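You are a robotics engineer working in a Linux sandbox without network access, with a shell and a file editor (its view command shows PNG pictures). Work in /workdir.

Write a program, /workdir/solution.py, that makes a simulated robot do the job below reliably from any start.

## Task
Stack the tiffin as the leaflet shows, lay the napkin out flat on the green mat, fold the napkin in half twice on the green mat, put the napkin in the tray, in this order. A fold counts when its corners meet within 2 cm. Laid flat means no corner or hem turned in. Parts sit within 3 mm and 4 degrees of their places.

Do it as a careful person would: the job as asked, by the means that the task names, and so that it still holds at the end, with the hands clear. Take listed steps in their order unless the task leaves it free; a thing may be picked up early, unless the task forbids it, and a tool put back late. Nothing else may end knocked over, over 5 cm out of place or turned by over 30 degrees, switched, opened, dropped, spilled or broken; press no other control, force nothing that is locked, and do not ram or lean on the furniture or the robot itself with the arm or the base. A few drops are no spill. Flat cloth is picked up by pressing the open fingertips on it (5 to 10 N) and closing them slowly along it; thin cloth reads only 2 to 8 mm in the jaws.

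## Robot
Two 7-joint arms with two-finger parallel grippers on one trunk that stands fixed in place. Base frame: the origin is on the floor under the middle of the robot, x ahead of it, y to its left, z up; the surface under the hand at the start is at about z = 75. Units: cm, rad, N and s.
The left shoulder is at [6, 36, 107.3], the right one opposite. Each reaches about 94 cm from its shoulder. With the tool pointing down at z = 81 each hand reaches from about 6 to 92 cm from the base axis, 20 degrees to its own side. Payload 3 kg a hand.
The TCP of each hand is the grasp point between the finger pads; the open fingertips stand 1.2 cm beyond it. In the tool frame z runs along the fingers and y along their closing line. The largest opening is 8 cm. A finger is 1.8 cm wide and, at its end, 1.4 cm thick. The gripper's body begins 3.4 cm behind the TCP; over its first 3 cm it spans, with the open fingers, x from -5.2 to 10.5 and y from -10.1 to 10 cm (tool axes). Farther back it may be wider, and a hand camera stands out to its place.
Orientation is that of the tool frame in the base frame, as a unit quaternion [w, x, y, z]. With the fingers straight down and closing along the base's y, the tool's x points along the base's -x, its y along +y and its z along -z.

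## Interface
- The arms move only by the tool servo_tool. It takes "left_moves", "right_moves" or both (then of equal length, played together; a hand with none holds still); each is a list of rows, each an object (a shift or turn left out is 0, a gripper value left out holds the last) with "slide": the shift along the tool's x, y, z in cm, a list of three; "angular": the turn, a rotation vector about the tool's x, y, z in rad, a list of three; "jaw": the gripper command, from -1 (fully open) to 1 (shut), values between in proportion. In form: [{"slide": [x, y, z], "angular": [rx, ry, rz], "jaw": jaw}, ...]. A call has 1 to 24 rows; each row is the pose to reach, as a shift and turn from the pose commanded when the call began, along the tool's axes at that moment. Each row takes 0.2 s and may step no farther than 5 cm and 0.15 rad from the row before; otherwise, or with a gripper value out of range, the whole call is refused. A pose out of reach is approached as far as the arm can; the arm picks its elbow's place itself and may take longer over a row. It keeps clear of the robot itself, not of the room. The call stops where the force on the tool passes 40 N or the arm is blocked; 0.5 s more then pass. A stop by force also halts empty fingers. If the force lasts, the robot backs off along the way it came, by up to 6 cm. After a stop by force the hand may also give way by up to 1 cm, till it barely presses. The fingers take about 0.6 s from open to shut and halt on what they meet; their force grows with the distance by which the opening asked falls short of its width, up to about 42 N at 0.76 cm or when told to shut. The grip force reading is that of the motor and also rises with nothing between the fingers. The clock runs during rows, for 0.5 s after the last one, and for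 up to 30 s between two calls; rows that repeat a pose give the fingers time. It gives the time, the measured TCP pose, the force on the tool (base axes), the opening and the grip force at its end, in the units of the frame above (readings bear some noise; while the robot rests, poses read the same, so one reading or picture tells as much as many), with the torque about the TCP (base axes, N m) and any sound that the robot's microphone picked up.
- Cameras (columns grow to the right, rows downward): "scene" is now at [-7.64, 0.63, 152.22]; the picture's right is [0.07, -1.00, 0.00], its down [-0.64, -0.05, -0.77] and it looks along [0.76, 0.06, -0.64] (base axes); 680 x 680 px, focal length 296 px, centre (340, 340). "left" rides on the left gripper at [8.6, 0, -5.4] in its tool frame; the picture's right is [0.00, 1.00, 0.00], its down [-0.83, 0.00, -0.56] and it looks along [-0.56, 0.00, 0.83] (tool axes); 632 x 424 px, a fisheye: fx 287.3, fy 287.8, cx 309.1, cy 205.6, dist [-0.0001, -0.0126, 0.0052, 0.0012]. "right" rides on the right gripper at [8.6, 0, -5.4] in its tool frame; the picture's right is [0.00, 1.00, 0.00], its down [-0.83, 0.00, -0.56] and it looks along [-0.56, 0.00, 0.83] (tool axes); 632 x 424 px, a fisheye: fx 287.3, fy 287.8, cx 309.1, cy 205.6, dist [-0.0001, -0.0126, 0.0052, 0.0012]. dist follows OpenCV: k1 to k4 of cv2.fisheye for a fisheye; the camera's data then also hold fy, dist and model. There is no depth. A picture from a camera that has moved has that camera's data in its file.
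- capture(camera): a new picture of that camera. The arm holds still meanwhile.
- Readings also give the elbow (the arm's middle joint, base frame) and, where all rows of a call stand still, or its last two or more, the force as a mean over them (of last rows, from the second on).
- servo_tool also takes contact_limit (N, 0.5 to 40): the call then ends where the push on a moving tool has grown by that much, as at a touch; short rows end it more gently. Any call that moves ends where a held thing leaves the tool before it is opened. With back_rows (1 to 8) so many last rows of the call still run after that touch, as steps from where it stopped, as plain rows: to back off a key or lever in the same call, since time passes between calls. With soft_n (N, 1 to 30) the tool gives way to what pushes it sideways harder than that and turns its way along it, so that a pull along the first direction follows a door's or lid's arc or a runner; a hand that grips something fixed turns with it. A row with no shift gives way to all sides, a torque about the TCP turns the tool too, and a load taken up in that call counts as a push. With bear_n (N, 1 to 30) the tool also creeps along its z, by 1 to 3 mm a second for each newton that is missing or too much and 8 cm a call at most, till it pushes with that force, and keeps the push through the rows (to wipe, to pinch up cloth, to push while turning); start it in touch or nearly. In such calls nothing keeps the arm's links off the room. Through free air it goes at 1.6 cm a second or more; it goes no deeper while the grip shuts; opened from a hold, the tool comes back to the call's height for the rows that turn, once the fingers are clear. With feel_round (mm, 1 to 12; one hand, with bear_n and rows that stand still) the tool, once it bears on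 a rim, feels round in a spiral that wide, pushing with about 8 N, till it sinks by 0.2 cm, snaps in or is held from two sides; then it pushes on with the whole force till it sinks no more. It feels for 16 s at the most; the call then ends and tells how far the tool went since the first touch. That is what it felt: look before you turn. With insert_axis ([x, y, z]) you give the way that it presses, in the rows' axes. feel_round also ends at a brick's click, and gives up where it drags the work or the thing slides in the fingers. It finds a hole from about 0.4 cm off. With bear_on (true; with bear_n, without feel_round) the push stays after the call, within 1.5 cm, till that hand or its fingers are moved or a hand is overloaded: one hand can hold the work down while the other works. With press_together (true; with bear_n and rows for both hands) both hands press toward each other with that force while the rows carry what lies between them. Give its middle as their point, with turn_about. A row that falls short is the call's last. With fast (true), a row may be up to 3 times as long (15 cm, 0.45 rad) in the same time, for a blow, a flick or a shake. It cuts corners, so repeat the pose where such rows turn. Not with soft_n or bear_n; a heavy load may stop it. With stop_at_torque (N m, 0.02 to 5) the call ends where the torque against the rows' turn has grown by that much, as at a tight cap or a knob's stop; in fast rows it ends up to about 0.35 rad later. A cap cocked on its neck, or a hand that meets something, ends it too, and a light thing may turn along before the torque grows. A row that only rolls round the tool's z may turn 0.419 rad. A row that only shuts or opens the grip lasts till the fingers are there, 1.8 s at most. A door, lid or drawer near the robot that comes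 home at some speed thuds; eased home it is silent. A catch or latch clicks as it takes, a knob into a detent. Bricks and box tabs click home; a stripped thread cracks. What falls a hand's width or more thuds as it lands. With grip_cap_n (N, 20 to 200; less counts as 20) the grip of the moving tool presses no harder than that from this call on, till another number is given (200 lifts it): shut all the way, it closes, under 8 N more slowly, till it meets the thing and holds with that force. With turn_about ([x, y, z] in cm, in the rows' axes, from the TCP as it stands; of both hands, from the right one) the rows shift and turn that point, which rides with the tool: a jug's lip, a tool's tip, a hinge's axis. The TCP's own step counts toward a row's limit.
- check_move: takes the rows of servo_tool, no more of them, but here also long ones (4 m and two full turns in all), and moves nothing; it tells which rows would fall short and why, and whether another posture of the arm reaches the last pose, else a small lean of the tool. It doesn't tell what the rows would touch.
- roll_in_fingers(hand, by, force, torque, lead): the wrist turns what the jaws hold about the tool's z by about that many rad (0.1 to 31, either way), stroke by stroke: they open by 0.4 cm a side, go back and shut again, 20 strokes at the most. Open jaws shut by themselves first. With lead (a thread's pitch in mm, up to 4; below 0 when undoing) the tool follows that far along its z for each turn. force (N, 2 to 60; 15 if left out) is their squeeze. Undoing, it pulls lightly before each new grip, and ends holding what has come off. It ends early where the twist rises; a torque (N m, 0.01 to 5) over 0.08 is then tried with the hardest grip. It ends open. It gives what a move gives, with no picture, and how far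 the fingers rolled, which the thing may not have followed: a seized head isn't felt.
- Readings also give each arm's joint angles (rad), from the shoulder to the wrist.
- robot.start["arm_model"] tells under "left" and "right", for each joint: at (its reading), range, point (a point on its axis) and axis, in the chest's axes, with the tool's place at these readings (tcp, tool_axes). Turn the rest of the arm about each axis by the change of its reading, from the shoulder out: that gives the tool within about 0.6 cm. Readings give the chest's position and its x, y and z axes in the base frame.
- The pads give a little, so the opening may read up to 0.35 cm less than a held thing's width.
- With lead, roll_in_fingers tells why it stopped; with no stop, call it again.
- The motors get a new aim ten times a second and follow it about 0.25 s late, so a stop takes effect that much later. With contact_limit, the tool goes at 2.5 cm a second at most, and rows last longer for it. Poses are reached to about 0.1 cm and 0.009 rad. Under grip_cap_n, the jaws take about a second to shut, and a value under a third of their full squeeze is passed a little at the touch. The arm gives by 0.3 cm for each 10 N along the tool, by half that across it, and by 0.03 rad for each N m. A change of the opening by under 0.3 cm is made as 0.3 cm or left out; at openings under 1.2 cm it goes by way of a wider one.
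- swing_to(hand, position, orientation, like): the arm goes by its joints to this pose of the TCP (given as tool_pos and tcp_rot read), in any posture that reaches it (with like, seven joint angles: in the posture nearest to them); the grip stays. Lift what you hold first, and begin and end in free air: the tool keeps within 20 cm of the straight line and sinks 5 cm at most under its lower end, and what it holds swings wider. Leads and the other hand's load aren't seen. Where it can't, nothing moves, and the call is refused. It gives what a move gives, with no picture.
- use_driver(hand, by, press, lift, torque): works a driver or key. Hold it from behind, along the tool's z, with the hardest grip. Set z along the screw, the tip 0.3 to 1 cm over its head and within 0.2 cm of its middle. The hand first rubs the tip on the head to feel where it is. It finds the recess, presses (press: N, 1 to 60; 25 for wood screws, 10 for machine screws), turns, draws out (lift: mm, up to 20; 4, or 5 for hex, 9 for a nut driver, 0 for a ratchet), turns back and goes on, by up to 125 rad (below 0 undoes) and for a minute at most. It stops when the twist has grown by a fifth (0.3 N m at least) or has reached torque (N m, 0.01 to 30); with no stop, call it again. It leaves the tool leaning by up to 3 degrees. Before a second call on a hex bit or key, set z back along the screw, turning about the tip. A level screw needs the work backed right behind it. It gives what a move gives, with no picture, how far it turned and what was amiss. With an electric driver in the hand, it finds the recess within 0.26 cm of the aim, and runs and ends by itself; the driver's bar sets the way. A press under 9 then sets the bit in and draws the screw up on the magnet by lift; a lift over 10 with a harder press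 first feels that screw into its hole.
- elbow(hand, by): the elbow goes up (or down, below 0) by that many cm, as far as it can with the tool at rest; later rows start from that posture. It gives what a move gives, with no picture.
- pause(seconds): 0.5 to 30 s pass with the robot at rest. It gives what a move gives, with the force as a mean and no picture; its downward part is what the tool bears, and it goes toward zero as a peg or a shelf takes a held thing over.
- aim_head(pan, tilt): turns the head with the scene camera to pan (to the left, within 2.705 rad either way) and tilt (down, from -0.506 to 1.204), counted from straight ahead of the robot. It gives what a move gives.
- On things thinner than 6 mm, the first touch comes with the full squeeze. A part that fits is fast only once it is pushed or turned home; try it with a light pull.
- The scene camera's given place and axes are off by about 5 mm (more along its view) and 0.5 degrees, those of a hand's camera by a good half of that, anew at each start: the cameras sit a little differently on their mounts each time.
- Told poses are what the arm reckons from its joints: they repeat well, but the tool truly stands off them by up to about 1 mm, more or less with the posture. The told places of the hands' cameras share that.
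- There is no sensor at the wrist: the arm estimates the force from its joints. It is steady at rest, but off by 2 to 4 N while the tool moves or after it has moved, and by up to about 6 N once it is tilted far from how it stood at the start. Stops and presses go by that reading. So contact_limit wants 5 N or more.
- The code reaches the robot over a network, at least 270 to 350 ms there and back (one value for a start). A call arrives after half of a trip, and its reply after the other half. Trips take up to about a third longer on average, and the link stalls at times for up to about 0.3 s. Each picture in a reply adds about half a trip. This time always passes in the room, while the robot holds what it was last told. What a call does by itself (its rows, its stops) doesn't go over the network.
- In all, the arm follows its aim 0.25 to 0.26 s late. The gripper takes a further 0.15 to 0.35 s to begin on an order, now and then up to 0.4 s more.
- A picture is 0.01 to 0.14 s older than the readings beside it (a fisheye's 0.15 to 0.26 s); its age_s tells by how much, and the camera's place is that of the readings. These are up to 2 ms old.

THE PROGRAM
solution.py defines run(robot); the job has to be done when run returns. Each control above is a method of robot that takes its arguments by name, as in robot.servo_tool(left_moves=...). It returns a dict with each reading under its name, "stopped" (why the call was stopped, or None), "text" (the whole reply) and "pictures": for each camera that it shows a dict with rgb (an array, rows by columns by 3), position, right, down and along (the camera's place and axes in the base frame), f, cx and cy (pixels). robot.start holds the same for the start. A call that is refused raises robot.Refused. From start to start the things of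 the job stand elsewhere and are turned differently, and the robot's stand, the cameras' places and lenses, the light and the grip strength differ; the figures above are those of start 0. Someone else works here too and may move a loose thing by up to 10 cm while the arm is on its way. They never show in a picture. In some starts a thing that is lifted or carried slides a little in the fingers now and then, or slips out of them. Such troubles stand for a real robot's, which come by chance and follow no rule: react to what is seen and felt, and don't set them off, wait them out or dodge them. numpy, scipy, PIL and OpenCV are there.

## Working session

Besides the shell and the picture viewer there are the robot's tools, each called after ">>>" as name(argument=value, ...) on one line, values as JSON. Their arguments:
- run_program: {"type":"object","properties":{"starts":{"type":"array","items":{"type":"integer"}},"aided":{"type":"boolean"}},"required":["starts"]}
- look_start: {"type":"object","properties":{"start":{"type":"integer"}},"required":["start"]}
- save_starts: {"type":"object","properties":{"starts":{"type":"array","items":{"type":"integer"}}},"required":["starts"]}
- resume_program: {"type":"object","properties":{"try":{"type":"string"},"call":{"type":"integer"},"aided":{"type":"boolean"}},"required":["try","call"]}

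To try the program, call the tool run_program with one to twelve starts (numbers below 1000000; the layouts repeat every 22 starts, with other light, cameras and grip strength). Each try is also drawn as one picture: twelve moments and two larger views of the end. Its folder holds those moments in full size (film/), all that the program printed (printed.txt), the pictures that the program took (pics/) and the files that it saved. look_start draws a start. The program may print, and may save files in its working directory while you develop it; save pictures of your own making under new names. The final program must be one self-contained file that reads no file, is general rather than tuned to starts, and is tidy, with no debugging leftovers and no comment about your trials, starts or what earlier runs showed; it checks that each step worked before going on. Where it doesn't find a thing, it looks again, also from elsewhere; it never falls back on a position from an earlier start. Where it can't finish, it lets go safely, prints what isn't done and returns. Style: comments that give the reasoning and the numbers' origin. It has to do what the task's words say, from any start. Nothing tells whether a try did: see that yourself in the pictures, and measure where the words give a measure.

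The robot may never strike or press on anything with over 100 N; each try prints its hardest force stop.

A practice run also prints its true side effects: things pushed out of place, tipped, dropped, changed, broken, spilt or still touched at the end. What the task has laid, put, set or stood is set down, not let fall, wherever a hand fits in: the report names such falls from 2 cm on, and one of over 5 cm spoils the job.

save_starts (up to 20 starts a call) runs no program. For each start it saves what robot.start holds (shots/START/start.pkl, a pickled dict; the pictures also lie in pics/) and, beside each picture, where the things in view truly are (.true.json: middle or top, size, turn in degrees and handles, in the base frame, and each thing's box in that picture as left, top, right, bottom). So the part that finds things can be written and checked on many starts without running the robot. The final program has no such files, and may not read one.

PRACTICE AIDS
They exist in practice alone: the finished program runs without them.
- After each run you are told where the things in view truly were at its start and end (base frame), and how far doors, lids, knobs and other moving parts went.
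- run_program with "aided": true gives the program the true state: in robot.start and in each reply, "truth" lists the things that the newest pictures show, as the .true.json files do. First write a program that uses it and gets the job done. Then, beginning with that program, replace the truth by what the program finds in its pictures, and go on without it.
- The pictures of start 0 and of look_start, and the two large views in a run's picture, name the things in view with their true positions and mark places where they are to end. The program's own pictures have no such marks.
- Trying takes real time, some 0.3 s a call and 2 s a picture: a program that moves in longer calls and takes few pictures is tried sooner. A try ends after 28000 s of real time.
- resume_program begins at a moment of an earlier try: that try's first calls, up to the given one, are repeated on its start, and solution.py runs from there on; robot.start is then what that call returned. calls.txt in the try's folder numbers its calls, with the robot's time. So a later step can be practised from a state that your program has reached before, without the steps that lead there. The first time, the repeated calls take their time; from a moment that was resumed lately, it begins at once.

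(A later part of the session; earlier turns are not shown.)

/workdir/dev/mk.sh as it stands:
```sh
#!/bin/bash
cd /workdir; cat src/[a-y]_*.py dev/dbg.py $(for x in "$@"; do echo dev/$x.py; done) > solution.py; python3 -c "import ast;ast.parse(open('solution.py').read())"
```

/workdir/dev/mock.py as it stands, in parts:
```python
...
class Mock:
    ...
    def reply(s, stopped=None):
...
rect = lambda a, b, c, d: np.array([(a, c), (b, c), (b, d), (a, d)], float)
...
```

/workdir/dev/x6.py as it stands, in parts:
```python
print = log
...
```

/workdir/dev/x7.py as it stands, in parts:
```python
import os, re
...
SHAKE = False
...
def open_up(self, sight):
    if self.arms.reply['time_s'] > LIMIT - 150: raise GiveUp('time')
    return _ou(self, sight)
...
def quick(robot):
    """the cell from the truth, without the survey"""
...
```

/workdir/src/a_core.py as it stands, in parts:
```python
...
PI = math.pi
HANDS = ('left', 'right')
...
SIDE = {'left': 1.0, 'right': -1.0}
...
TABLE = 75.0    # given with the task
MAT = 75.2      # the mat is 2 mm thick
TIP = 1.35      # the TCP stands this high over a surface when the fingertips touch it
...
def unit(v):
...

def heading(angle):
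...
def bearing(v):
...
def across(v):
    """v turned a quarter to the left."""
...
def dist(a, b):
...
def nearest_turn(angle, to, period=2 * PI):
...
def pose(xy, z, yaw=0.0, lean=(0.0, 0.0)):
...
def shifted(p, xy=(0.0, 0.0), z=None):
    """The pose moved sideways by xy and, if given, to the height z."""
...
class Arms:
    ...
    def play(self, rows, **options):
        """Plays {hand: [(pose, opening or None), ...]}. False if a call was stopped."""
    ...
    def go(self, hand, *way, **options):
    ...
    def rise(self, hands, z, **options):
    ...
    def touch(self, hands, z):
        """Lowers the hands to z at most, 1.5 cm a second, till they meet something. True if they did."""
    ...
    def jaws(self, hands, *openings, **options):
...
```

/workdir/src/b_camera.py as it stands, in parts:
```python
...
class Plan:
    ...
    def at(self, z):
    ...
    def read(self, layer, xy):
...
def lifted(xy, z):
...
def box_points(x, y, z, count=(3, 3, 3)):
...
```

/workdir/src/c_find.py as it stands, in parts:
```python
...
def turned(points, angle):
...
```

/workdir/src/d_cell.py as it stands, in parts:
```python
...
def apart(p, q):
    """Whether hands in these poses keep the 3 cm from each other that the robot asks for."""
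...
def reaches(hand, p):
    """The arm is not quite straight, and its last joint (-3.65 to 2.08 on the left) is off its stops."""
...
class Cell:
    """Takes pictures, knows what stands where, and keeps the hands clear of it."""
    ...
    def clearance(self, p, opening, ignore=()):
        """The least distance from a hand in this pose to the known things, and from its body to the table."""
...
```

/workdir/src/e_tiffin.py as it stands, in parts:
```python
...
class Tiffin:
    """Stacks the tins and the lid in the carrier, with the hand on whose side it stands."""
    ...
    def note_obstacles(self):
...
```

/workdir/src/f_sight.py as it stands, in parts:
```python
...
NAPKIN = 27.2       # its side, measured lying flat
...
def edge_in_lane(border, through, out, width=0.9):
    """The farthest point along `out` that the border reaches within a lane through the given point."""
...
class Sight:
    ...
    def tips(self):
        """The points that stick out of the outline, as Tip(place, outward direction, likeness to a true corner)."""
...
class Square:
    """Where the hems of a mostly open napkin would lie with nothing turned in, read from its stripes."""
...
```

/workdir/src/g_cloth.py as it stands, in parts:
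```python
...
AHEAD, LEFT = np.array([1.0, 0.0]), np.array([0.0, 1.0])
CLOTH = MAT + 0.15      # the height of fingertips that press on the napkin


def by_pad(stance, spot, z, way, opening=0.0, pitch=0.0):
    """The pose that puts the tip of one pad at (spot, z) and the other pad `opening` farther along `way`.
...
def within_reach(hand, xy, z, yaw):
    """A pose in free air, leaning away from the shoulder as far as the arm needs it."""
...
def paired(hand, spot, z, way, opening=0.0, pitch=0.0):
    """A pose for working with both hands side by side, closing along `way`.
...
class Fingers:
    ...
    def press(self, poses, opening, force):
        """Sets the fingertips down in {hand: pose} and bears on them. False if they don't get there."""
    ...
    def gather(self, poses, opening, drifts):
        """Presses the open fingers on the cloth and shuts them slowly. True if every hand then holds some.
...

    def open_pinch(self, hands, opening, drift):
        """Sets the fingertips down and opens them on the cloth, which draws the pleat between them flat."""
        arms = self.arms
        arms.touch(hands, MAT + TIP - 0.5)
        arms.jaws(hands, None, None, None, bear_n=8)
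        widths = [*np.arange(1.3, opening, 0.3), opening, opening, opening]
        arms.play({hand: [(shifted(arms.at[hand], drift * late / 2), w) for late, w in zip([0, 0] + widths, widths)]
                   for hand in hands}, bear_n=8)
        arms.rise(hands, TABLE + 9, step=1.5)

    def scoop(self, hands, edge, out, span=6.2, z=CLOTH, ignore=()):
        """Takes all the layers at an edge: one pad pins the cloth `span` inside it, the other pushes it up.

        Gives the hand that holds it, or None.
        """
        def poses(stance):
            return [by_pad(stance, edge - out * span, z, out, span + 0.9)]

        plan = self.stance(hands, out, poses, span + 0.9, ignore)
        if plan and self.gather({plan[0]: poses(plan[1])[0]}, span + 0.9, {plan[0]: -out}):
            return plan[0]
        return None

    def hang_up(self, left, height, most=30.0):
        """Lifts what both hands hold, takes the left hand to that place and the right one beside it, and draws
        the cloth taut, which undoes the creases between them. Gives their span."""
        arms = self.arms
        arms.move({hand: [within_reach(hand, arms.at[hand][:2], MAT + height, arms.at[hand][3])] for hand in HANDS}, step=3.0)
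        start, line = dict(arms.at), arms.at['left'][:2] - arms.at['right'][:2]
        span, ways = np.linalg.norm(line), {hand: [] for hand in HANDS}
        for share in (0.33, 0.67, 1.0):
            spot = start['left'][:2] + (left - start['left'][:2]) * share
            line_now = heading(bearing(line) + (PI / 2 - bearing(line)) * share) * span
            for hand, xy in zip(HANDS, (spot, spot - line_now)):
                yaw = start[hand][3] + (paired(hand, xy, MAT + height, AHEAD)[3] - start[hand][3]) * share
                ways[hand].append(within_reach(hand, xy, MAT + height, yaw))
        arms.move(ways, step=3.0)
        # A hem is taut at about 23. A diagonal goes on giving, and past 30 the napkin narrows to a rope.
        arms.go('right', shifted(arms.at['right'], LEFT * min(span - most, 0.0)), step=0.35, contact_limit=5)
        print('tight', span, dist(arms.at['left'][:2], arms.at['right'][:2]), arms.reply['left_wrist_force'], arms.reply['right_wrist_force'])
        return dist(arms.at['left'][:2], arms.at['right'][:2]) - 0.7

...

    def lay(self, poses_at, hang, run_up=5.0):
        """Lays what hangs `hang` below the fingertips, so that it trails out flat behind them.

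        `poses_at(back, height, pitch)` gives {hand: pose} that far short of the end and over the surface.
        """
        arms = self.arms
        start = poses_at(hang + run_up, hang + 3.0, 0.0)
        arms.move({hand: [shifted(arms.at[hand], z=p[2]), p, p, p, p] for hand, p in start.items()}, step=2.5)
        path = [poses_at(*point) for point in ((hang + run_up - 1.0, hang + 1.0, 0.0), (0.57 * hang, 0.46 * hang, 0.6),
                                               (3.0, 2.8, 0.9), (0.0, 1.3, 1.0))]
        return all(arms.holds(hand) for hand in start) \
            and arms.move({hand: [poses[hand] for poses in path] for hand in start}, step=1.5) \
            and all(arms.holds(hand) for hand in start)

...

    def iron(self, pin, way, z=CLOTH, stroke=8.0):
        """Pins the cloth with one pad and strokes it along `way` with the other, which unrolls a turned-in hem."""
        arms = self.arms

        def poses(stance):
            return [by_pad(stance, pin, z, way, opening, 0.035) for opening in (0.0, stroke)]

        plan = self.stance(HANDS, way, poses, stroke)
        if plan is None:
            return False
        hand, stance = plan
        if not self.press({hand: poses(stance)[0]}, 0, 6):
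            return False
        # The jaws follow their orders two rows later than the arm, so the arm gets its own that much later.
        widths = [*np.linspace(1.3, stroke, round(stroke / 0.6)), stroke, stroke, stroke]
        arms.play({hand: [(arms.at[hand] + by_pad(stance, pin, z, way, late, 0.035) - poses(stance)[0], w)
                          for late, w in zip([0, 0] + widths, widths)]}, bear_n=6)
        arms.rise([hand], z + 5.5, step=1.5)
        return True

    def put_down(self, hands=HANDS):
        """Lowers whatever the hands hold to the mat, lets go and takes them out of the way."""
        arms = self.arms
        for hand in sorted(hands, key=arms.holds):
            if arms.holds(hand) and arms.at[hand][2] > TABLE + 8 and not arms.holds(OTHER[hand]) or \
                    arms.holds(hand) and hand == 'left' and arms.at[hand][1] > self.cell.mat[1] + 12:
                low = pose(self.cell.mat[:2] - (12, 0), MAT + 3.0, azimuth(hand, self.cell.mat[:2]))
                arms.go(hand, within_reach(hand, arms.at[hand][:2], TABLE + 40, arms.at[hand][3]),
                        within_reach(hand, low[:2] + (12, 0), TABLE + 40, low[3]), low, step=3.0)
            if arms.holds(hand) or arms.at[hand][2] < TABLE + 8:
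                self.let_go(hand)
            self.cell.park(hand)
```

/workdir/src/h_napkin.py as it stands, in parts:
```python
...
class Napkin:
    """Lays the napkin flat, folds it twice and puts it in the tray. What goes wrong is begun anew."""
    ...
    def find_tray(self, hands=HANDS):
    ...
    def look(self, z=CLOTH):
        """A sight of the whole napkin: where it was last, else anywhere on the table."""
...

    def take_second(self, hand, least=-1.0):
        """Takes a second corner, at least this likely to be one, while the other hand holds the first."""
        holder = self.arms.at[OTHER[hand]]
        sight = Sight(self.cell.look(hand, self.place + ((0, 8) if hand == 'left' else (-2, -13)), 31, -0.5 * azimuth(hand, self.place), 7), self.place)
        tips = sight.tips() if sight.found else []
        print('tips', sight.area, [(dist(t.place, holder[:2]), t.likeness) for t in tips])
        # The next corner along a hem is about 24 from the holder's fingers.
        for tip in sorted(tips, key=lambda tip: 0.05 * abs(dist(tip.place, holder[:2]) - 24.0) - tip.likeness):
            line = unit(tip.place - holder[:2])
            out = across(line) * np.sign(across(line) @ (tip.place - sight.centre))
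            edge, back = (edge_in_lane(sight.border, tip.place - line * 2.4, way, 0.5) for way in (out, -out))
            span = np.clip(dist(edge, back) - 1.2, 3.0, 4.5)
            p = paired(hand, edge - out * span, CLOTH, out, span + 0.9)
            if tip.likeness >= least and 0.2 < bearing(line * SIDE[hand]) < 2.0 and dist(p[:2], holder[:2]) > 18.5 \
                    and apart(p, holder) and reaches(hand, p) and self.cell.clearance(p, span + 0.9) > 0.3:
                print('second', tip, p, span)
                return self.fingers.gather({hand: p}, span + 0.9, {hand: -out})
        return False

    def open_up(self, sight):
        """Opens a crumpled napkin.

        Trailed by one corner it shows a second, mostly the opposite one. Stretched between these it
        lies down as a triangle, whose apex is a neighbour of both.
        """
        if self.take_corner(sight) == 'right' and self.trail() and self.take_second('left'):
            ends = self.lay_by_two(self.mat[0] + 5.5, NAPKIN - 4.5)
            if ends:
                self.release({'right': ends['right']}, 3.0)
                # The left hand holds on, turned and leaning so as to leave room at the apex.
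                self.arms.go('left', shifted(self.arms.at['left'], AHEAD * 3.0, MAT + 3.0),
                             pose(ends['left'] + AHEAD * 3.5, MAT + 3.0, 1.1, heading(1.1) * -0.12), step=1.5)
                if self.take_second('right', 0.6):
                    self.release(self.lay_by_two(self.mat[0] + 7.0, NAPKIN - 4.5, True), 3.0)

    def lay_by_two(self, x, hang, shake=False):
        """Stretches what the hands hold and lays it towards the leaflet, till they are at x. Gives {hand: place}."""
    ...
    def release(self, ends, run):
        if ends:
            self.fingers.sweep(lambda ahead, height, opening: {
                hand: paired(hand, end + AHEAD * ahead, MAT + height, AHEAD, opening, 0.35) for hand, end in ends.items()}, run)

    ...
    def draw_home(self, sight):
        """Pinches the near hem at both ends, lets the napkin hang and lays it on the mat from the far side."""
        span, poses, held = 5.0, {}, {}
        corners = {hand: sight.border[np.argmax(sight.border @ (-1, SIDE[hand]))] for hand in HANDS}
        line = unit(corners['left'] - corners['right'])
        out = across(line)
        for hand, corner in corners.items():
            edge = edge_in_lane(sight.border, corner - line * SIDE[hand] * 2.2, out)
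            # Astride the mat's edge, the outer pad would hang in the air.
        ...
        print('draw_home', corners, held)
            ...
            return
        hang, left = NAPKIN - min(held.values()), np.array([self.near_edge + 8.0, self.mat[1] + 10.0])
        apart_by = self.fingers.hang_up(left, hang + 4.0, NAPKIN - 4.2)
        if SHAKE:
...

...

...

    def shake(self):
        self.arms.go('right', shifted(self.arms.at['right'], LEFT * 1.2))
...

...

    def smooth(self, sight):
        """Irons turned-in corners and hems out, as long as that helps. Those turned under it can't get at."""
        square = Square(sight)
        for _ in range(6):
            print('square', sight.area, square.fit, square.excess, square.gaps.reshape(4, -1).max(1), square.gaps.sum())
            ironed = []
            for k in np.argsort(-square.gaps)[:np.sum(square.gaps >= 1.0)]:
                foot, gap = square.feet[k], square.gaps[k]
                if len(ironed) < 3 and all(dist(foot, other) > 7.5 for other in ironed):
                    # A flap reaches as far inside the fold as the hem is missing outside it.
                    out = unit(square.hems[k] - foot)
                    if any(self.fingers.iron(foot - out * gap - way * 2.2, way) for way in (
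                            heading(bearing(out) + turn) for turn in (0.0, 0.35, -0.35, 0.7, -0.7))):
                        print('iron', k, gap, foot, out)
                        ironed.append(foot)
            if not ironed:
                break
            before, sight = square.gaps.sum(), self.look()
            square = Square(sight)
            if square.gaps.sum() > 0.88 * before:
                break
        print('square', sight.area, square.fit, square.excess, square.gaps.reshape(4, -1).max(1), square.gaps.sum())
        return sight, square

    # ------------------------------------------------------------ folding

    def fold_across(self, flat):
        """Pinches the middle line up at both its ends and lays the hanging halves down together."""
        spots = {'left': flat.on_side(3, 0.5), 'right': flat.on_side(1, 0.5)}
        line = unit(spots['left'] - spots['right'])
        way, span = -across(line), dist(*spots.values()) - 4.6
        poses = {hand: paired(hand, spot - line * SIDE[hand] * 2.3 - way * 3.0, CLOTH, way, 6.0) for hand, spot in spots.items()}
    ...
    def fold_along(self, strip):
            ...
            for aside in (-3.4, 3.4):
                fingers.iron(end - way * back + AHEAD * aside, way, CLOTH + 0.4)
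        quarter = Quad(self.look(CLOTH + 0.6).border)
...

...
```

```bash
cd /workdir; python3 - <<'E'
s=open('src/g_cloth.py').read()
old=s[s.index("    def open_pinch"):s.index("    def scoop")]
new='''    def open_pinch(self, opening, drifts):
        """Sets both hands' fingertips down and opens them on the cloth, which draws the pleat between them flat."""
        arms = self.arms
        arms.touch(HANDS, MAT + TIP - 0.5)
        arms.jaws(HANDS, None, None, None, bear_n=8)
        widths = [*np.arange(1.3, opening, 0.3), opening, opening, opening]
        arms.play({hand: [(shifted(arms.at[hand], drifts[hand] * late / 2), w) for late, w in zip([0, 0] + widths, widths)]
                   for hand in HANDS}, bear_n=8)
        arms.rise(HANDS, TABLE + 9, step=1.5)

'''
s=s.replace(old,new)
s=s.replace("span, ways = np.linalg.norm(line), {hand: [] for hand in HANDS}","span, ways = max(np.linalg.norm(line), 19.5), {hand: [] for hand in HANDS}")
s=s.replace("        return dist(arms.at['left'][:2], arms.at['right'][:2]) - 0.7","        return dist(arms.at['left'][:2], arms.at['right'][:2]) - 0.7 * (not slack)")
s=s.replace("        arms.go('right', shifted(arms.at['right'], LEFT * min(span - most, 0.0))","        slack = arms.go('right', shifted(arms.at['right'], LEFT * min(span - most, 0.0))")
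s=s.replace("def lay(self, poses_at, hang, run_up=5.0):","def lay(self, poses_at, hang, run_up=5.0, landing=((3.0, 2.8, 0.9), (0.0, 1.3, 1.0))):")
s=s.replace('''(0.57 * hang, 0.46 * hang, 0.6),
                                               (3.0, 2.8, 0.9), (0.0, 1.3, 1.0))]''','''(0.57 * hang, 0.48 * hang, 0.6), *landing)]''')
old=s[s.index("    def iron"):s.index("    def put_down")]
new='''    def stroke(self, pin, way, first, last, pitch=0.0, z=CLOTH):
        """Pins the cloth with one pad and strokes it along `way` with the other, from one opening to another.

        Level, the stroking pad draws a pleat out. With a pitch of 0.035 it skims 2 mm over flat cloth,
        so that it can't drag that along, and turns over only what lies folded back or stands up.
        """
        arms = self.arms

        def poses(stance, openings=(first, last)):
            return [by_pad(stance, pin, z, way, opening, pitch) for opening in openings]

        plan = self.stance(HANDS, way, poses, last)
        if plan is None:
            return False
        hand, stance = plan
        if not self.press({hand: poses(stance)[0]}, first, 6):
            return False
        # The jaws follow their orders two rows later than the arm, so the arm gets its own that much later.
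        widths = [*np.arange(max(first + 0.5, 1.3), last, 0.5), last, last, last]
        path = poses(stance, [first, first] + widths)
        arms.play({hand: [(arms.at[hand] + p - path[0], w) for p, w in zip(path, widths)]}, bear_n=6)
        arms.rise([hand], z + 5.5, step=1.5)
        return True

'''
s=s.replace(old,new)
open('src/g_cloth.py','w').write(s)

s=open('src/h_napkin.py').read()
old=s[s.index("        hang, left = NAPKIN - min"):s.index("    def shake")]
new='''        hang, left = NAPKIN + 1.2 - min(held.values()), np.array([self.near_edge + 8.0, self.mat[1] + 10.0])
        apart_by = self.fingers.hang_up(left, hang + 4.0, NAPKIN - 4.2)
        if SHAKE:
            self.shake()
        ends = {hand: np.array([self.near_edge + 0.6 + held[hand], left[1] - apart_by * (hand == 'right')]) for hand in HANDS}
        self.place = self.mat + (-1.0, -1.5)

        def poses_at(back, height, pitch):
            low = {hand: paired(hand, end + AHEAD * back, MAT + height, -AHEAD, 0.0, 0.3 * pitch) for hand, end in ends.items()}
            return low if height < 6 else {hand: within_reach(hand, p[:2], p[2], p[3]) for hand, p in low.items()}

        # The hem hangs 2.5 below the fingertips. They come down on it last, going back a little, so that it slides outwards.
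        if self.fingers.lay(poses_at, hang, 2.5, ((-0.8, 3.6, 1.0), (-0.6, 1.8, 1.0), (0.0, 0.9, 0.0))):
            self.fingers.open_pinch(span + 0.5, {hand: LEFT * SIDE[hand] * 0.12 - AHEAD for hand in HANDS})

'''
s=s.replace(old,new)
old=s[s.index("        tips = sight.tips() if sight.found"):s.index("    def open_up")]
new='''        tips = sight.tips() if sight.found else []
        print('tips', sight.area, [(dist(t.place, holder[:2]), t.likeness) for t in tips])
        # The next corner along a hem is about 24 from the holder's fingers.
        for tip in sorted(tips, key=lambda tip: 0.05 * abs(dist(tip.place, holder[:2]) - 24.0) - tip.likeness):
            line = unit(tip.place - holder[:2])
            if tip.likeness < least or not 0.2 < bearing(line * SIDE[hand]) < 2.0 or not 19.0 < dist(tip.place, holder[:2]) < most:
                continue
            out = across(line) * np.sign(across(line) @ (tip.place - sight.centre))
            edge, back = (edge_in_lane(sight.border, tip.place - line * 2.4, way, 0.5) for way in (out, -out))
            span = np.clip(dist(edge, back) - 1.2, 3.0, 4.5)
            upright = paired(hand, edge - out * span, CLOTH, out, span + 0.9)
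            aside = by_pad(pose((0, 0), 0, upright[3], line * -0.25), edge - out * span, CLOTH, out, span + 0.9)
            for p in (upright, aside):
                if apart(p, holder) and reaches(hand, p) and self.cell.clearance(p, span + 0.9) > 0.3:
                    print('second', tip, p, span)
                    return self.fingers.gather({hand: p}, span + 0.9, {hand: -out})
        return False

'''
s=s.replace(old,new).replace("def take_second(self, hand, least=-1.0):","def take_second(self, hand, least=-1.0, most=40.0):").replace("self.take_second('right', 0.6)","self.take_second('right', 0.6, 28.0)")
s=s.replace("self.lay_by_two(self.mat[0] + 7.0, NAPKIN - 4.5, True), 3.0)","self.lay_by_two(self.mat[0] + 7.0, NAPKIN - 4.5, START % 4 < 2), 4.3)")
s=s.replace("AHEAD, opening, 0.35) for hand, end in ends.items()}, run)","AHEAD, opening, 0.35) for hand, end in ends.items()}, run, 3.5)")
old=s[s.index("    def smooth"):s.index("    # ------------------------------------------------------------ folding")]
new='''    def smooth(self, sight):
        """Strokes turned-in corners and hems out, as long as that helps. Those turned under it can't get at."""
        square = Square(sight)
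        for turn in range(6):
            print('square', sight.area, square.fit, square.excess, square.gaps.reshape(4, -1).max(1), square.gaps.sum())
            done = []
            for k in np.argsort(-square.gaps)[:np.sum(square.gaps >= 1.0)]:
                foot, gap = square.feet[k], square.gaps[k]
                if len(done) < 4 and all(dist(foot, other) > 7.0 for other in done):
                    out = unit(square.hems[k] - foot)
                    for way in (heading(bearing(out) + aside) for aside in (0.0, 0.35, -0.35, 0.7, -0.7)):
                        if k < 15 and turn % 2 == 0:
                            # The near hem has been held: the pleat of that lies 1.6 to 5.6 inside it.
                            stroked = self.fingers.stroke(foot - way * 5.6, way, 4.0, min(4.7 + gap, 8.0))
                        else:
                            # A flap reaches as far inside the fold as the hem is missing outside it.
                            stroked = self.fingers.stroke(foot - out * gap - way * 2.4, way, 0.0, min(2 * gap + 2.4, 8.0), 0.035)
                        if stroked:
                            print('stroke', k, gap, foot, way)
                            done.append(foot)
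                            break
            if not done:
                break
            before, sight = square.gaps.sum(), self.look()
            square = Square(sight)
            if square.gaps.sum() > 0.88 * before and turn > 0:
                break
        print('square', sight.area, square.fit, square.excess, square.gaps.reshape(4, -1).max(1), square.gaps.sum())
        return sight, square

'''
s=s.replace(old,new)
s=s.replace("fingers.iron(end - way * back + AHEAD * aside, way, CLOTH + 0.4)","fingers.stroke(end - way * back + AHEAD * aside, way, 0.0, 8.0, 0.035, CLOTH + 0.4)")
open('src/h_napkin.py','w').write(s)
E
cat > dev/y2.py <<'E'
LIMIT = 300
def main(robot):
    cell, n = quick(robot)
    n.find_tray()
    for _ in range(4):
        s = n.look()
        if s.area < 0.55 * NAPKIN ** 2:
            if cell.arms.reply['time_s'] > 30: break
            n.open_up(s)
        else:
            if cell.arms.reply['time_s'] > 230: break
            n.draw_home(s); n.fingers.put_down()
            s = n.look()
            if Square(s).fit > 0.8:
                n.smooth(s); break
        n.fingers.put_down()
E
sed -i 's/LIMIT - 150/LIMIT - 10/' dev/x7.py; dev/mk.sh x6 x7 y2; sed -n 1,200p dev/mock.py | head -120
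```

```text
"""dry run of the napkin code: ideal arms, painted pictures"""
exec(open('/workdir/dev/off.py').read())
SHAKE = True
class Mock:
    def __init__(s, y0):
        s.y0 = y0; s.P = {h: np.array([58., 30 * SIDE[h], 105]) for h in HANDS}; s.R = {h: np.diag([-1., 1, -1]) for h in HANDS}; s.w = {h: 8. for h in HANDS}
        s.t = 0; s.start = s.reply(); s.poly = np.array([(83,-24),(87.7,-24),(89,-30),(91.6,-40.3),(82,-44.5),(75,-34),(83,-29)]) + (0, y0 - 2.5); s.cell = None; s.square = (np.zeros(2), 0.3); s.worst = {}
    def reply(s, stopped=None):
        r = {'stopped': stopped, 'text': '', 'time_s': s.t}
        for h in HANDS:
            q = Rotation.from_matrix(s.R[h]).as_quat(); r[h + '_tool_pos'] = s.P[h].copy(); r[h + '_tcp_rot'] = [q[3], *q[:3]]; r[h + '_gripper_width'] = s.w[h]; r[h + '_wrist_force'] = 0; r[h + '_joint angles'] = [0, 0, 0, 2, 0, 1, 0]
        return r
    def servo_tool(s, contact_limit=None, bear_n=None, fast=False, **m):
        stop = None; paths = {}
        for h in HANDS:
            rows = m.get(h + '_moves')
            if not rows: continue
            assert 1 <= len(rows) <= 24
            P0, R0 = s.P[h], s.R[h]; s.t += 0.2 * len(rows) / len(m) + 0.8 / len(m)
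            for r in rows:
                P = P0 + R0 @ r['slide']; R = R0 @ Rotation.from_rotvec(r['angular']).as_matrix()
                assert dist(P, s.P[h]) <= (15 if fast else 5) and np.linalg.norm(Rotation.from_matrix(s.R[h].T @ R).as_rotvec()) <= 0.15, (h, P, s.P[h])
                s.P[h], s.R[h] = P, R
                if 'jaw' in r: s.w[h] = max(4 * (1 - r['jaw']), 0.2)
                q = Rotation.from_matrix(R).as_quat(); p = pose_from(P, [q[3], *q[:3]], s.cell.arms.at[h][3])
                if s.cell.obstacles:
                    for k, v, bad in (('stretch', stretch(h, p), lambda v: v > 71), ('clear', -s.cell.clearance(p, s.w[h]), lambda v: v > -0.3), ('wrist', SIDE[h] * (p[3] - azimuth(h, p)), lambda v: v > 2.1)):
                        key = (s.stage, h, k)
                        if bad(v) and v > s.worst.get(key, (-99,))[0]: s.worst[key] = (round(v, 2), p.round(2))
                if contact_limit and P[2] < 76.5: stop = 'touch'; break
                if contact_limit and P[2] > 90 and dist(s.P['left'], s.P['right']) > 23: stop = 'touch'; break
                paths.setdefault(h, []).append((p, s.w[h]))
        n = max([len(v) for v in paths.values()] + [0])
        for i in range(n):
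            pp = {h: paths[h][min(i, len(paths[h]) - 1)] if h in paths else (pose_from(s.P[h], s.reply()[h + '_tcp_rot'], 0), 0) for h in HANDS}
            if dist(pp['left'][0][:3], pp['right'][0][:3]) < 40:
                mi, ha = hand_boxes(pp['left'][1]); pts = np.concatenate([a + b * box_points(*[(-1, 1)] * 3, (5, 5, 5)) for a, b in zip(mi, ha)]); pts = pp['left'][0][:3] + pts @ tool_axes(pp['left'][0]).T
                mi, ha = hand_boxes(pp['right'][1]); g = np.linalg.norm(np.maximum(np.abs(((pts - pp['right'][0][:3]) @ tool_axes(pp['right'][0]))[:, None] - mi) - ha, 0), axis=-1).min()
                key = (s.stage, 'hands')
                if g < 3.5 and -g > s.worst.get(key, (-99,))[0]: s.worst[key] = (round(-g, 2), pp['left'][0].round(2), pp['right'][0].round(2))
        return s.reply(stop)
    def capture(s, camera):
        c, n = math.cos(CAMERA_TILT), math.sin(CAMERA_TILT); C = s.R[camera] @ np.array([[0, 1, 0], [-c, 0, -n], [-n, 0, c]]).T
        d = dict(position=s.P[camera] + s.R[camera] @ CAMERA, right=C[:, 0], down=C[:, 1], along=C[:, 2], f=287.3, fy=287.8, cx=309.1, cy=205.6, dist=np.zeros(4), rgb=np.full((424, 632, 3), 150, np.uint8))
        p = Picture(d, s.cell.arms.at[camera], 8, np.zeros(6))
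        def paint(poly, z, col):
            pts = np.concatenate([np.linspace(a, b, 30) for a, b in zip(poly, np.roll(poly, -1, 0))]); cv2.fillPoly(d['rgb'], [(p.project(lifted(pts, z)) * 16).astype(np.int32)], col, shift=4)
        paint(turned(lifted(rect(-10.5, 10.5, -10.5, 10.5), 0), -0.3)[:, :2] + (57, s.y0 - 33), TRAY_RIM, (160, 120, 80)); keep = d['rgb'].copy(); paint(s.poly, 75.4, (170, 60, 55)); mask = (d['rgb'] != keep).any(-1)
        o, a = s.square
        for k in range(-3, 13):
            for r in (rect(1 + 2.92 * k, 1.9 + 2.92 * k, -9, 36), rect(-9, 36, 1 + 2.92 * k, 1.9 + 2.92 * k)): paint(turned(lifted(r, 0), a)[:, :2] + o, 75.4, (190, 150, 140))
        d['rgb'][~mask] = keep[~mask]
        return {'pictures': {camera: d}}
rect = lambda a, b, c, d: np.array([(a, c), (b, c), (b, d), (a, d)], float)
for y0 in (2.5, -7.5, 12.5, 22.5):
    m = Mock(y0); cell = m.cell = Cell(m); cell.mat = np.array([66.55, y0, 0, 32.4, 34.8]); m.stage = 'start'
    leaflet = box_points((0, 0), (-23, 23), (0, 27), count=(1, 24, 14)); leaflet[:, 0] = 16.6 + 0.6 * leaflet[:, 2]; cell.obstacles['leaflet'] = leaflet + (66.55, y0, 75)
    t = Tiffin(cell); t.axis = cell.mat[:2] + (-8.5, 24.5); t.bail = 0.0; t.count = 4; t.note_obstacles()
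    n = Napkin(cell); L = n.lane
    def sq(x, y, a, far=27.2): return turned(lifted(rect(0, far, 0, 27.2), 0), a)[:, :2] + (x, y), (np.array([x, y]), a)
    other = (np.zeros(2), 0.3)
    shapes = iter([(np.array([(-1, 0), (8, 14), (21, 17), (22, 4), (0, -1)]) + ({2.5: 45, -7.5: 49.6, 12.5: 37.4, 22.5: 37.4}[y0], y0 - 14), other),
                   (np.array([(75, 13), (58, -5), (72, -18)]) + (0, y0), (np.array([58, y0 - 5]), -0.7)), sq(45, y0 - 13, -0.2, 23), sq(45, y0 - 13, -0.2),
                   sq(50.8, y0 - 14.7, 0, 24), sq(50.8, y0 - 14.7, 0), (rect(64.5, 78, L - 13.6, L + 13.6), other),
                   (rect(64.5, 78, L - 13.6, L) if L > 0 else rect(64.5, 78, L, L + 13.6), other), (rect(50, 64, y0 - 40, y0 - 26), other)])
    def hook(o, name, nxt):
        f = getattr(o, name)
        def g(*a, **k):
            if not nxt: m.stage = name
            r = f(*a, **k)
            if nxt: m.poly, m.square = next(shapes)
            return r
        setattr(o, name, g)
    hook(n, 'trail', 1); hook(n.fingers, 'lay', 1)
    for k in ('open_up', 'lay_out', 'smooth', 'fold_across', 'fold_along', 'put_in_tray'): hook(n, k, 0)
    fi = n.fingers.iron
    def iron(*a, **k):
        r = fi(*a, **k)
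        if not r: _print('   no iron', a[:2])
        if m.stage == 'smooth': m.poly, m.square = next(shapes); m.stage = 'smooth2'
        return r
    n.fingers.iron = iron
    import builtins; _print = builtins.print; print = (lambda *a: None) if y0 != 2.5 or len(sys.argv) < 2 else _print
    n.find_tray(); flat = n.spread(); strip = n.fold_across(flat); m.poly, m.square = next(shapes); q = n.fold_along(strip); ok = q and n.put_in_tray(q)
    _print(y0, 'done', ok, 't', round(m.t))
    for k, v in m.worst.items(): _print('   ', k, v)
```

```bash
cd /workdir; python3 - <<'E'
s=open('dev/mock.py').read()
i=s.index("for y0 in (2.5, -7.5")
open('dev/mockbase.py','w').write(s[:i].replace("SHAKE = True","SHAKE = True; START = 0")+'''
import builtins; _print = builtins.print
def sq(x, y, a, far=27.2, near=0): return turned(lifted(rect(near, far, 0, 27.2), 0), a)[:, :2] + (x, y), (np.array([x, y]), a)
def setup(y0):
    m = Mock(y0); cell = m.cell = Cell(m); cell.mat = np.array([66.55, y0, 0, 32.4, 34.8]); m.stage = 'start'
    leaflet = box_points((0, 0), (-23, 23), (0, 27), count=(1, 24, 14)); leaflet[:, 0] = 16.6 + 0.6 * leaflet[:, 2]; cell.obstacles['leaflet'] = leaflet + (66.55, y0, 75)
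    t = Tiffin(cell); t.axis = cell.mat[:2] + (-8.5, 24.5); t.bail = 0.0; t.count = 4; t.note_obstacles()
    n = Napkin(cell); n.place = cell.mat[:2].copy()
    return m, cell, n
''')
E
cat > dev/m2.py <<'E'
exec(open('/workdir/dev/mockbase.py').read())
print = lambda *a: None
for y0 in (2.5, -7.5, 12.5, 22.5):
    m, cell, n = setup(y0)
    m.poly, m.square = sq(52.5, y0 - 14, -0.15, 24)
    n.find_tray(); m.stage = 'home'; n.draw_home(n.look()); n.fingers.put_down()
    m.stage = 'smooth'; f = n.fingers.stroke
    def stroke(*a, **k):
        r = f(*a, **k); _print('   ', r, np.round(a[0], 1), np.round(a[1], 1), np.round(a[2:4], 1), end=';'); return r
    n.fingers.stroke = stroke
    for far, near in ((25.2, 0), (27.2, 2)):
        m.poly, m.square = sq(51.2, y0 - 15.1, 0, far, near); s = n.look(); look = n.look
        def flat(*a): m.poly, m.square = sq(51.2, y0 - 15.1, 0); return look()
        n.look = flat; n.smooth(s); n.look = look; _print()
    _print(y0, 't', round(m.t))
    for k, v in m.worst.items(): _print('   ', k, v)
E
python3 dev/m2.py
```

```text
    True [70.3 14.9] [ 1.  -0.3] [0. 8.];    True [70.3 -9.9] [1.  0.1] [0. 8.];    True [70.3  4.1] [1.  0.1] [0. 8.];
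    False [74.1 14.7] [ 1.  -0.3] [0.  6.6];    False [74.  13.9] [1. 0.] [0.  6.6];    True [74.5 15.4] [ 0.8 -0.6] [0.  6.6];    False [74.   3.9] [1.  0.2] [0.  6.5];    False [74.3  3.1] [0.9 0.5] [0.  6.5];    False [74.   4.8] [ 1.  -0.2] [0.  6.5];    True [74.8  2.5] [0.7 0.8] [0.  6.5];    False [74.  -3.4] [1.  0.1] [0.  6.4];    False [74.2 -4.2] [0.9 0.4] [0.  6.4];    False [74.1 -2.5] [ 1.  -0.3] [0.  6.4];    True [74.7 -4.9] [0.7 0.7] [0.  6.4];    False [ 74.  -10.3] [ 1.  -0.1] [0.  6.4];    False [ 74.1 -11.1] [1.  0.3] [0.  6.4];    False [74.2 -9.4] [ 0.9 -0.4] [0.  6.4];    True [ 74.5 -11.8] [0.8 0.6] [0.  6.4];
2.5 t 215
    ('smooth', 'left', 'clear') (np.float64(-0.23), array([76.86, 13.18, 76.44,  0.91,  0.2 ,  0.2 ]))
    ('smooth', 'right', 'clear') (np.float64(-0.1), array([76.81, -9.69, 76.44, -0.93,  0.19, -0.2 ]))
    True [70.  -1.6] [1. 0.] [0. 8.];    True [ 70.3 -20.5] [1.  0.2] [0. 8.];    True [ 70.3 -12.1] [1.  0.1] [0. 8.];
    False [74.1 -2.9] [1.  0.3] [0.  6.5];    True [74.4 -3.7] [0.8 0.6] [0.  6.5];    False [ 74.  -19.7] [1.  0.1] [0.  6.5];    True [ 74.3 -20.4] [0.9 0.5] [0.  6.5];    False [ 74.  -11.1] [1. 0.] [0.  6.4];    False [ 74.2 -12. ] [0.9 0.4] [0.  6.4];    False [ 74.1 -10.3] [ 0.9 -0.3] [0.  6.4];    True [ 74.6 -12.7] [0.7 0.7] [0.  6.4];
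-7.5 t 171
    ('smooth', 'right', 'clear') (np.float64(-0.0), array([ 76.83, -18.67,  76.43,  -1.08,   0.16,  -0.23]))
    True [70.3 12.1] [ 1.  -0.1] [0. 8.];    True [70.2  0.2] [ 1.  -0.1] [0. 8.];    True [70.2 23.2] [ 1.  -0.1] [0. 8.];
    False [74.1 12.9] [ 1.  -0.3] [0.  6.6];    False [74. 12.] [1.  0.1] [0.  6.6];    True [74.5 13.6] [ 0.8 -0.6] [0.  6.6];    False [74.   0.1] [ 1.  -0.1] [0.  6.5];    False [74.1 -0.7] [1.  0.2] [0.  6.5];    True [74.3  0.9] [ 0.9 -0.4] [0.  6.5];    False [74.  23.6] [ 1.  -0.1] [0.  6.4];    False [74.1 22.8] [1.  0.2] [0.  6.4];    True [74.3 24.4] [ 0.9 -0.5] [0.  6.4];
12.5 t 198
    ('smooth', 'right', 'clear') (np.float64(-0.0), array([76.66, -0.69, 76.43,  1.1 ,  0.16,  0.23]))
    ('smooth', 'left', 'clear') (np.float64(-0.27), array([76.93, 22.56, 76.45, -2.06,  0.17,  0.25]))
    True [70.3 17.5] [ 1.  -0.3] [0. 8.];    True [70.3 26.6] [ 1.  -0.2] [0. 8.];    True [70.2  8.4] [ 1.  -0.1] [0. 8.];    True [70.2 33.6] [ 1.  -0.1] [0. 8.];
    False [73.8 15.8] [ 1.  -0.1] [0.  6.6];    False [73.9 15. ] [1.  0.3] [0.  6.6];    True [74.  16.6] [ 0.9 -0.4] [0.  6.6];    False [73.8  7.7] [ 1. -0.] [0.  6.6];    False [73.9  6.8] [1.  0.3] [0.  6.6];    True [74.   8.5] [ 0.9 -0.4] [0.  6.6];    False [74.1 33.6] [ 1.  -0.1] [0.  6.5];    False [74.1 32.8] [1.  0.2] [0.  6.5];    True [74.3 34.4] [ 0.9 -0.5] [0.  6.5];    False [74.1 21.9] [1.  0.2] [0.  6.4];    False [74.4 21.1] [0.9 0.5] [0.  6.4];    False [74.1 22.7] [ 1.  -0.2] [0.  6.4];    True [74.9 20.5] [0.6 0.8] [0.  6.4];
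22.5 t 216
    ('smooth', 'left', 'clear') (np.float64(-0.0), array([76.7 , 14.94, 76.43,  1.13,  0.15,  0.24]))
```

```bash
cd /workdir; python3 - <<'E'
s=open('src/h_napkin.py').read()
s=s.replace('''                    out = unit(square.hems[k] - foot)
                    for way in (heading(bearing(out) + aside) for aside in (0.0, 0.35, -0.35, 0.7, -0.7)):''','''                    out = heading(nearest_turn(bearing(square.corners[0] - square.corners[1]), bearing(square.hems[k] - foot), PI / 4))
                    for way in (heading(bearing(out) + aside) for aside in (0.0, 0.35, -0.35, 0.7, -0.7)):''')
s=s.replace("self.fingers.stroke(foot - out * gap - way * 2.4, way, 0.0, min(2 * gap + 2.4, 8.0), 0.035)","self.fingers.stroke(foot - out * gap - way * max(2.4, 8.3 - 2 * gap), way, 0.0, 8.0, SKIM)")
s=s.replace("0.0, 8.0, 0.035, CLOTH + 0.4)","0.0, 8.0, SKIM, CLOTH + 0.4)")
open('src/h_napkin.py','w').write(s)
s=open('src/g_cloth.py').read()
s=s.replace("CLOTH = MAT + 0.15      # the height of fingertips that press on the napkin\n","CLOTH = MAT + 0.15      # the height of fingertips that press on the napkin\nSKIM = 0.028            # with this pitch one pad bears, and the other stands 1 to 2.5 mm higher\n")
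s=s.replace("With a pitch of 0.035 it skims 2 mm over flat cloth,","With a slight pitch it skims over flat cloth,")
open('src/g_cloth.py','w').write(s)
E
python3 dev/m2.py; dev/mk.sh x6 x7 y2
```

```text
    True [70.1 13.5] [ 1. -0.] [0. 8.];    True [70.2 -9.1] [ 1. -0.] [0. 8.];    True [70.2  4.6] [ 1. -0.] [0. 8.];
    True [72.2 13.3] [1. 0.] [0. 8.];    True [72.1  4.6] [1. 0.] [0. 8.];    True [72.1 -3. ] [1. 0.] [0. 8.];    True [ 72.1 -10.5] [1. 0.] [0. 8.];
2.5 t 207
    True [70.  -1.4] [ 1. -0.] [0. 8.];    True [ 70.2 -19.4] [ 1. -0.] [0. 8.];    True [ 70.2 -11.4] [ 1. -0.] [0. 8.];
    True [72.2 -1.8] [ 1. -0.] [0. 8.];    True [ 72.1 -19. ] [ 1. -0.] [0. 8.];    True [ 72.1 -11. ] [ 1. -0.] [0. 8.];
-7.5 t 170
    True [70.2 11.4] [ 1. -0.] [0. 8.];    True [70.2 -0.4] [ 1. -0.] [0. 8.];    True [70.2 22.9] [ 1. -0.] [0. 8.];
    True [72.2 11.6] [ 1. -0.] [0. 8.];    True [72.2 -0.4] [ 1. -0.] [0. 8.];    True [72.1 23. ] [ 1. -0.] [0. 8.];
12.5 t 182
    True [70.1 16. ] [1. 0.] [0. 8.];    True [70.2 25.5] [1. 0.] [0. 8.];    True [70.2  7.7] [1. 0.] [0. 8.];    True [70.2 33. ] [1. 0.] [0. 8.];
    True [72.1 15.3] [1. 0.] [0. 8.];    True [72.1  7.5] [1. 0.] [0. 8.];    True [72.2 33. ] [1. 0.] [0. 8.];    True [72.2 22.6] [1. 0.] [0. 8.];
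22.5 t 207
```

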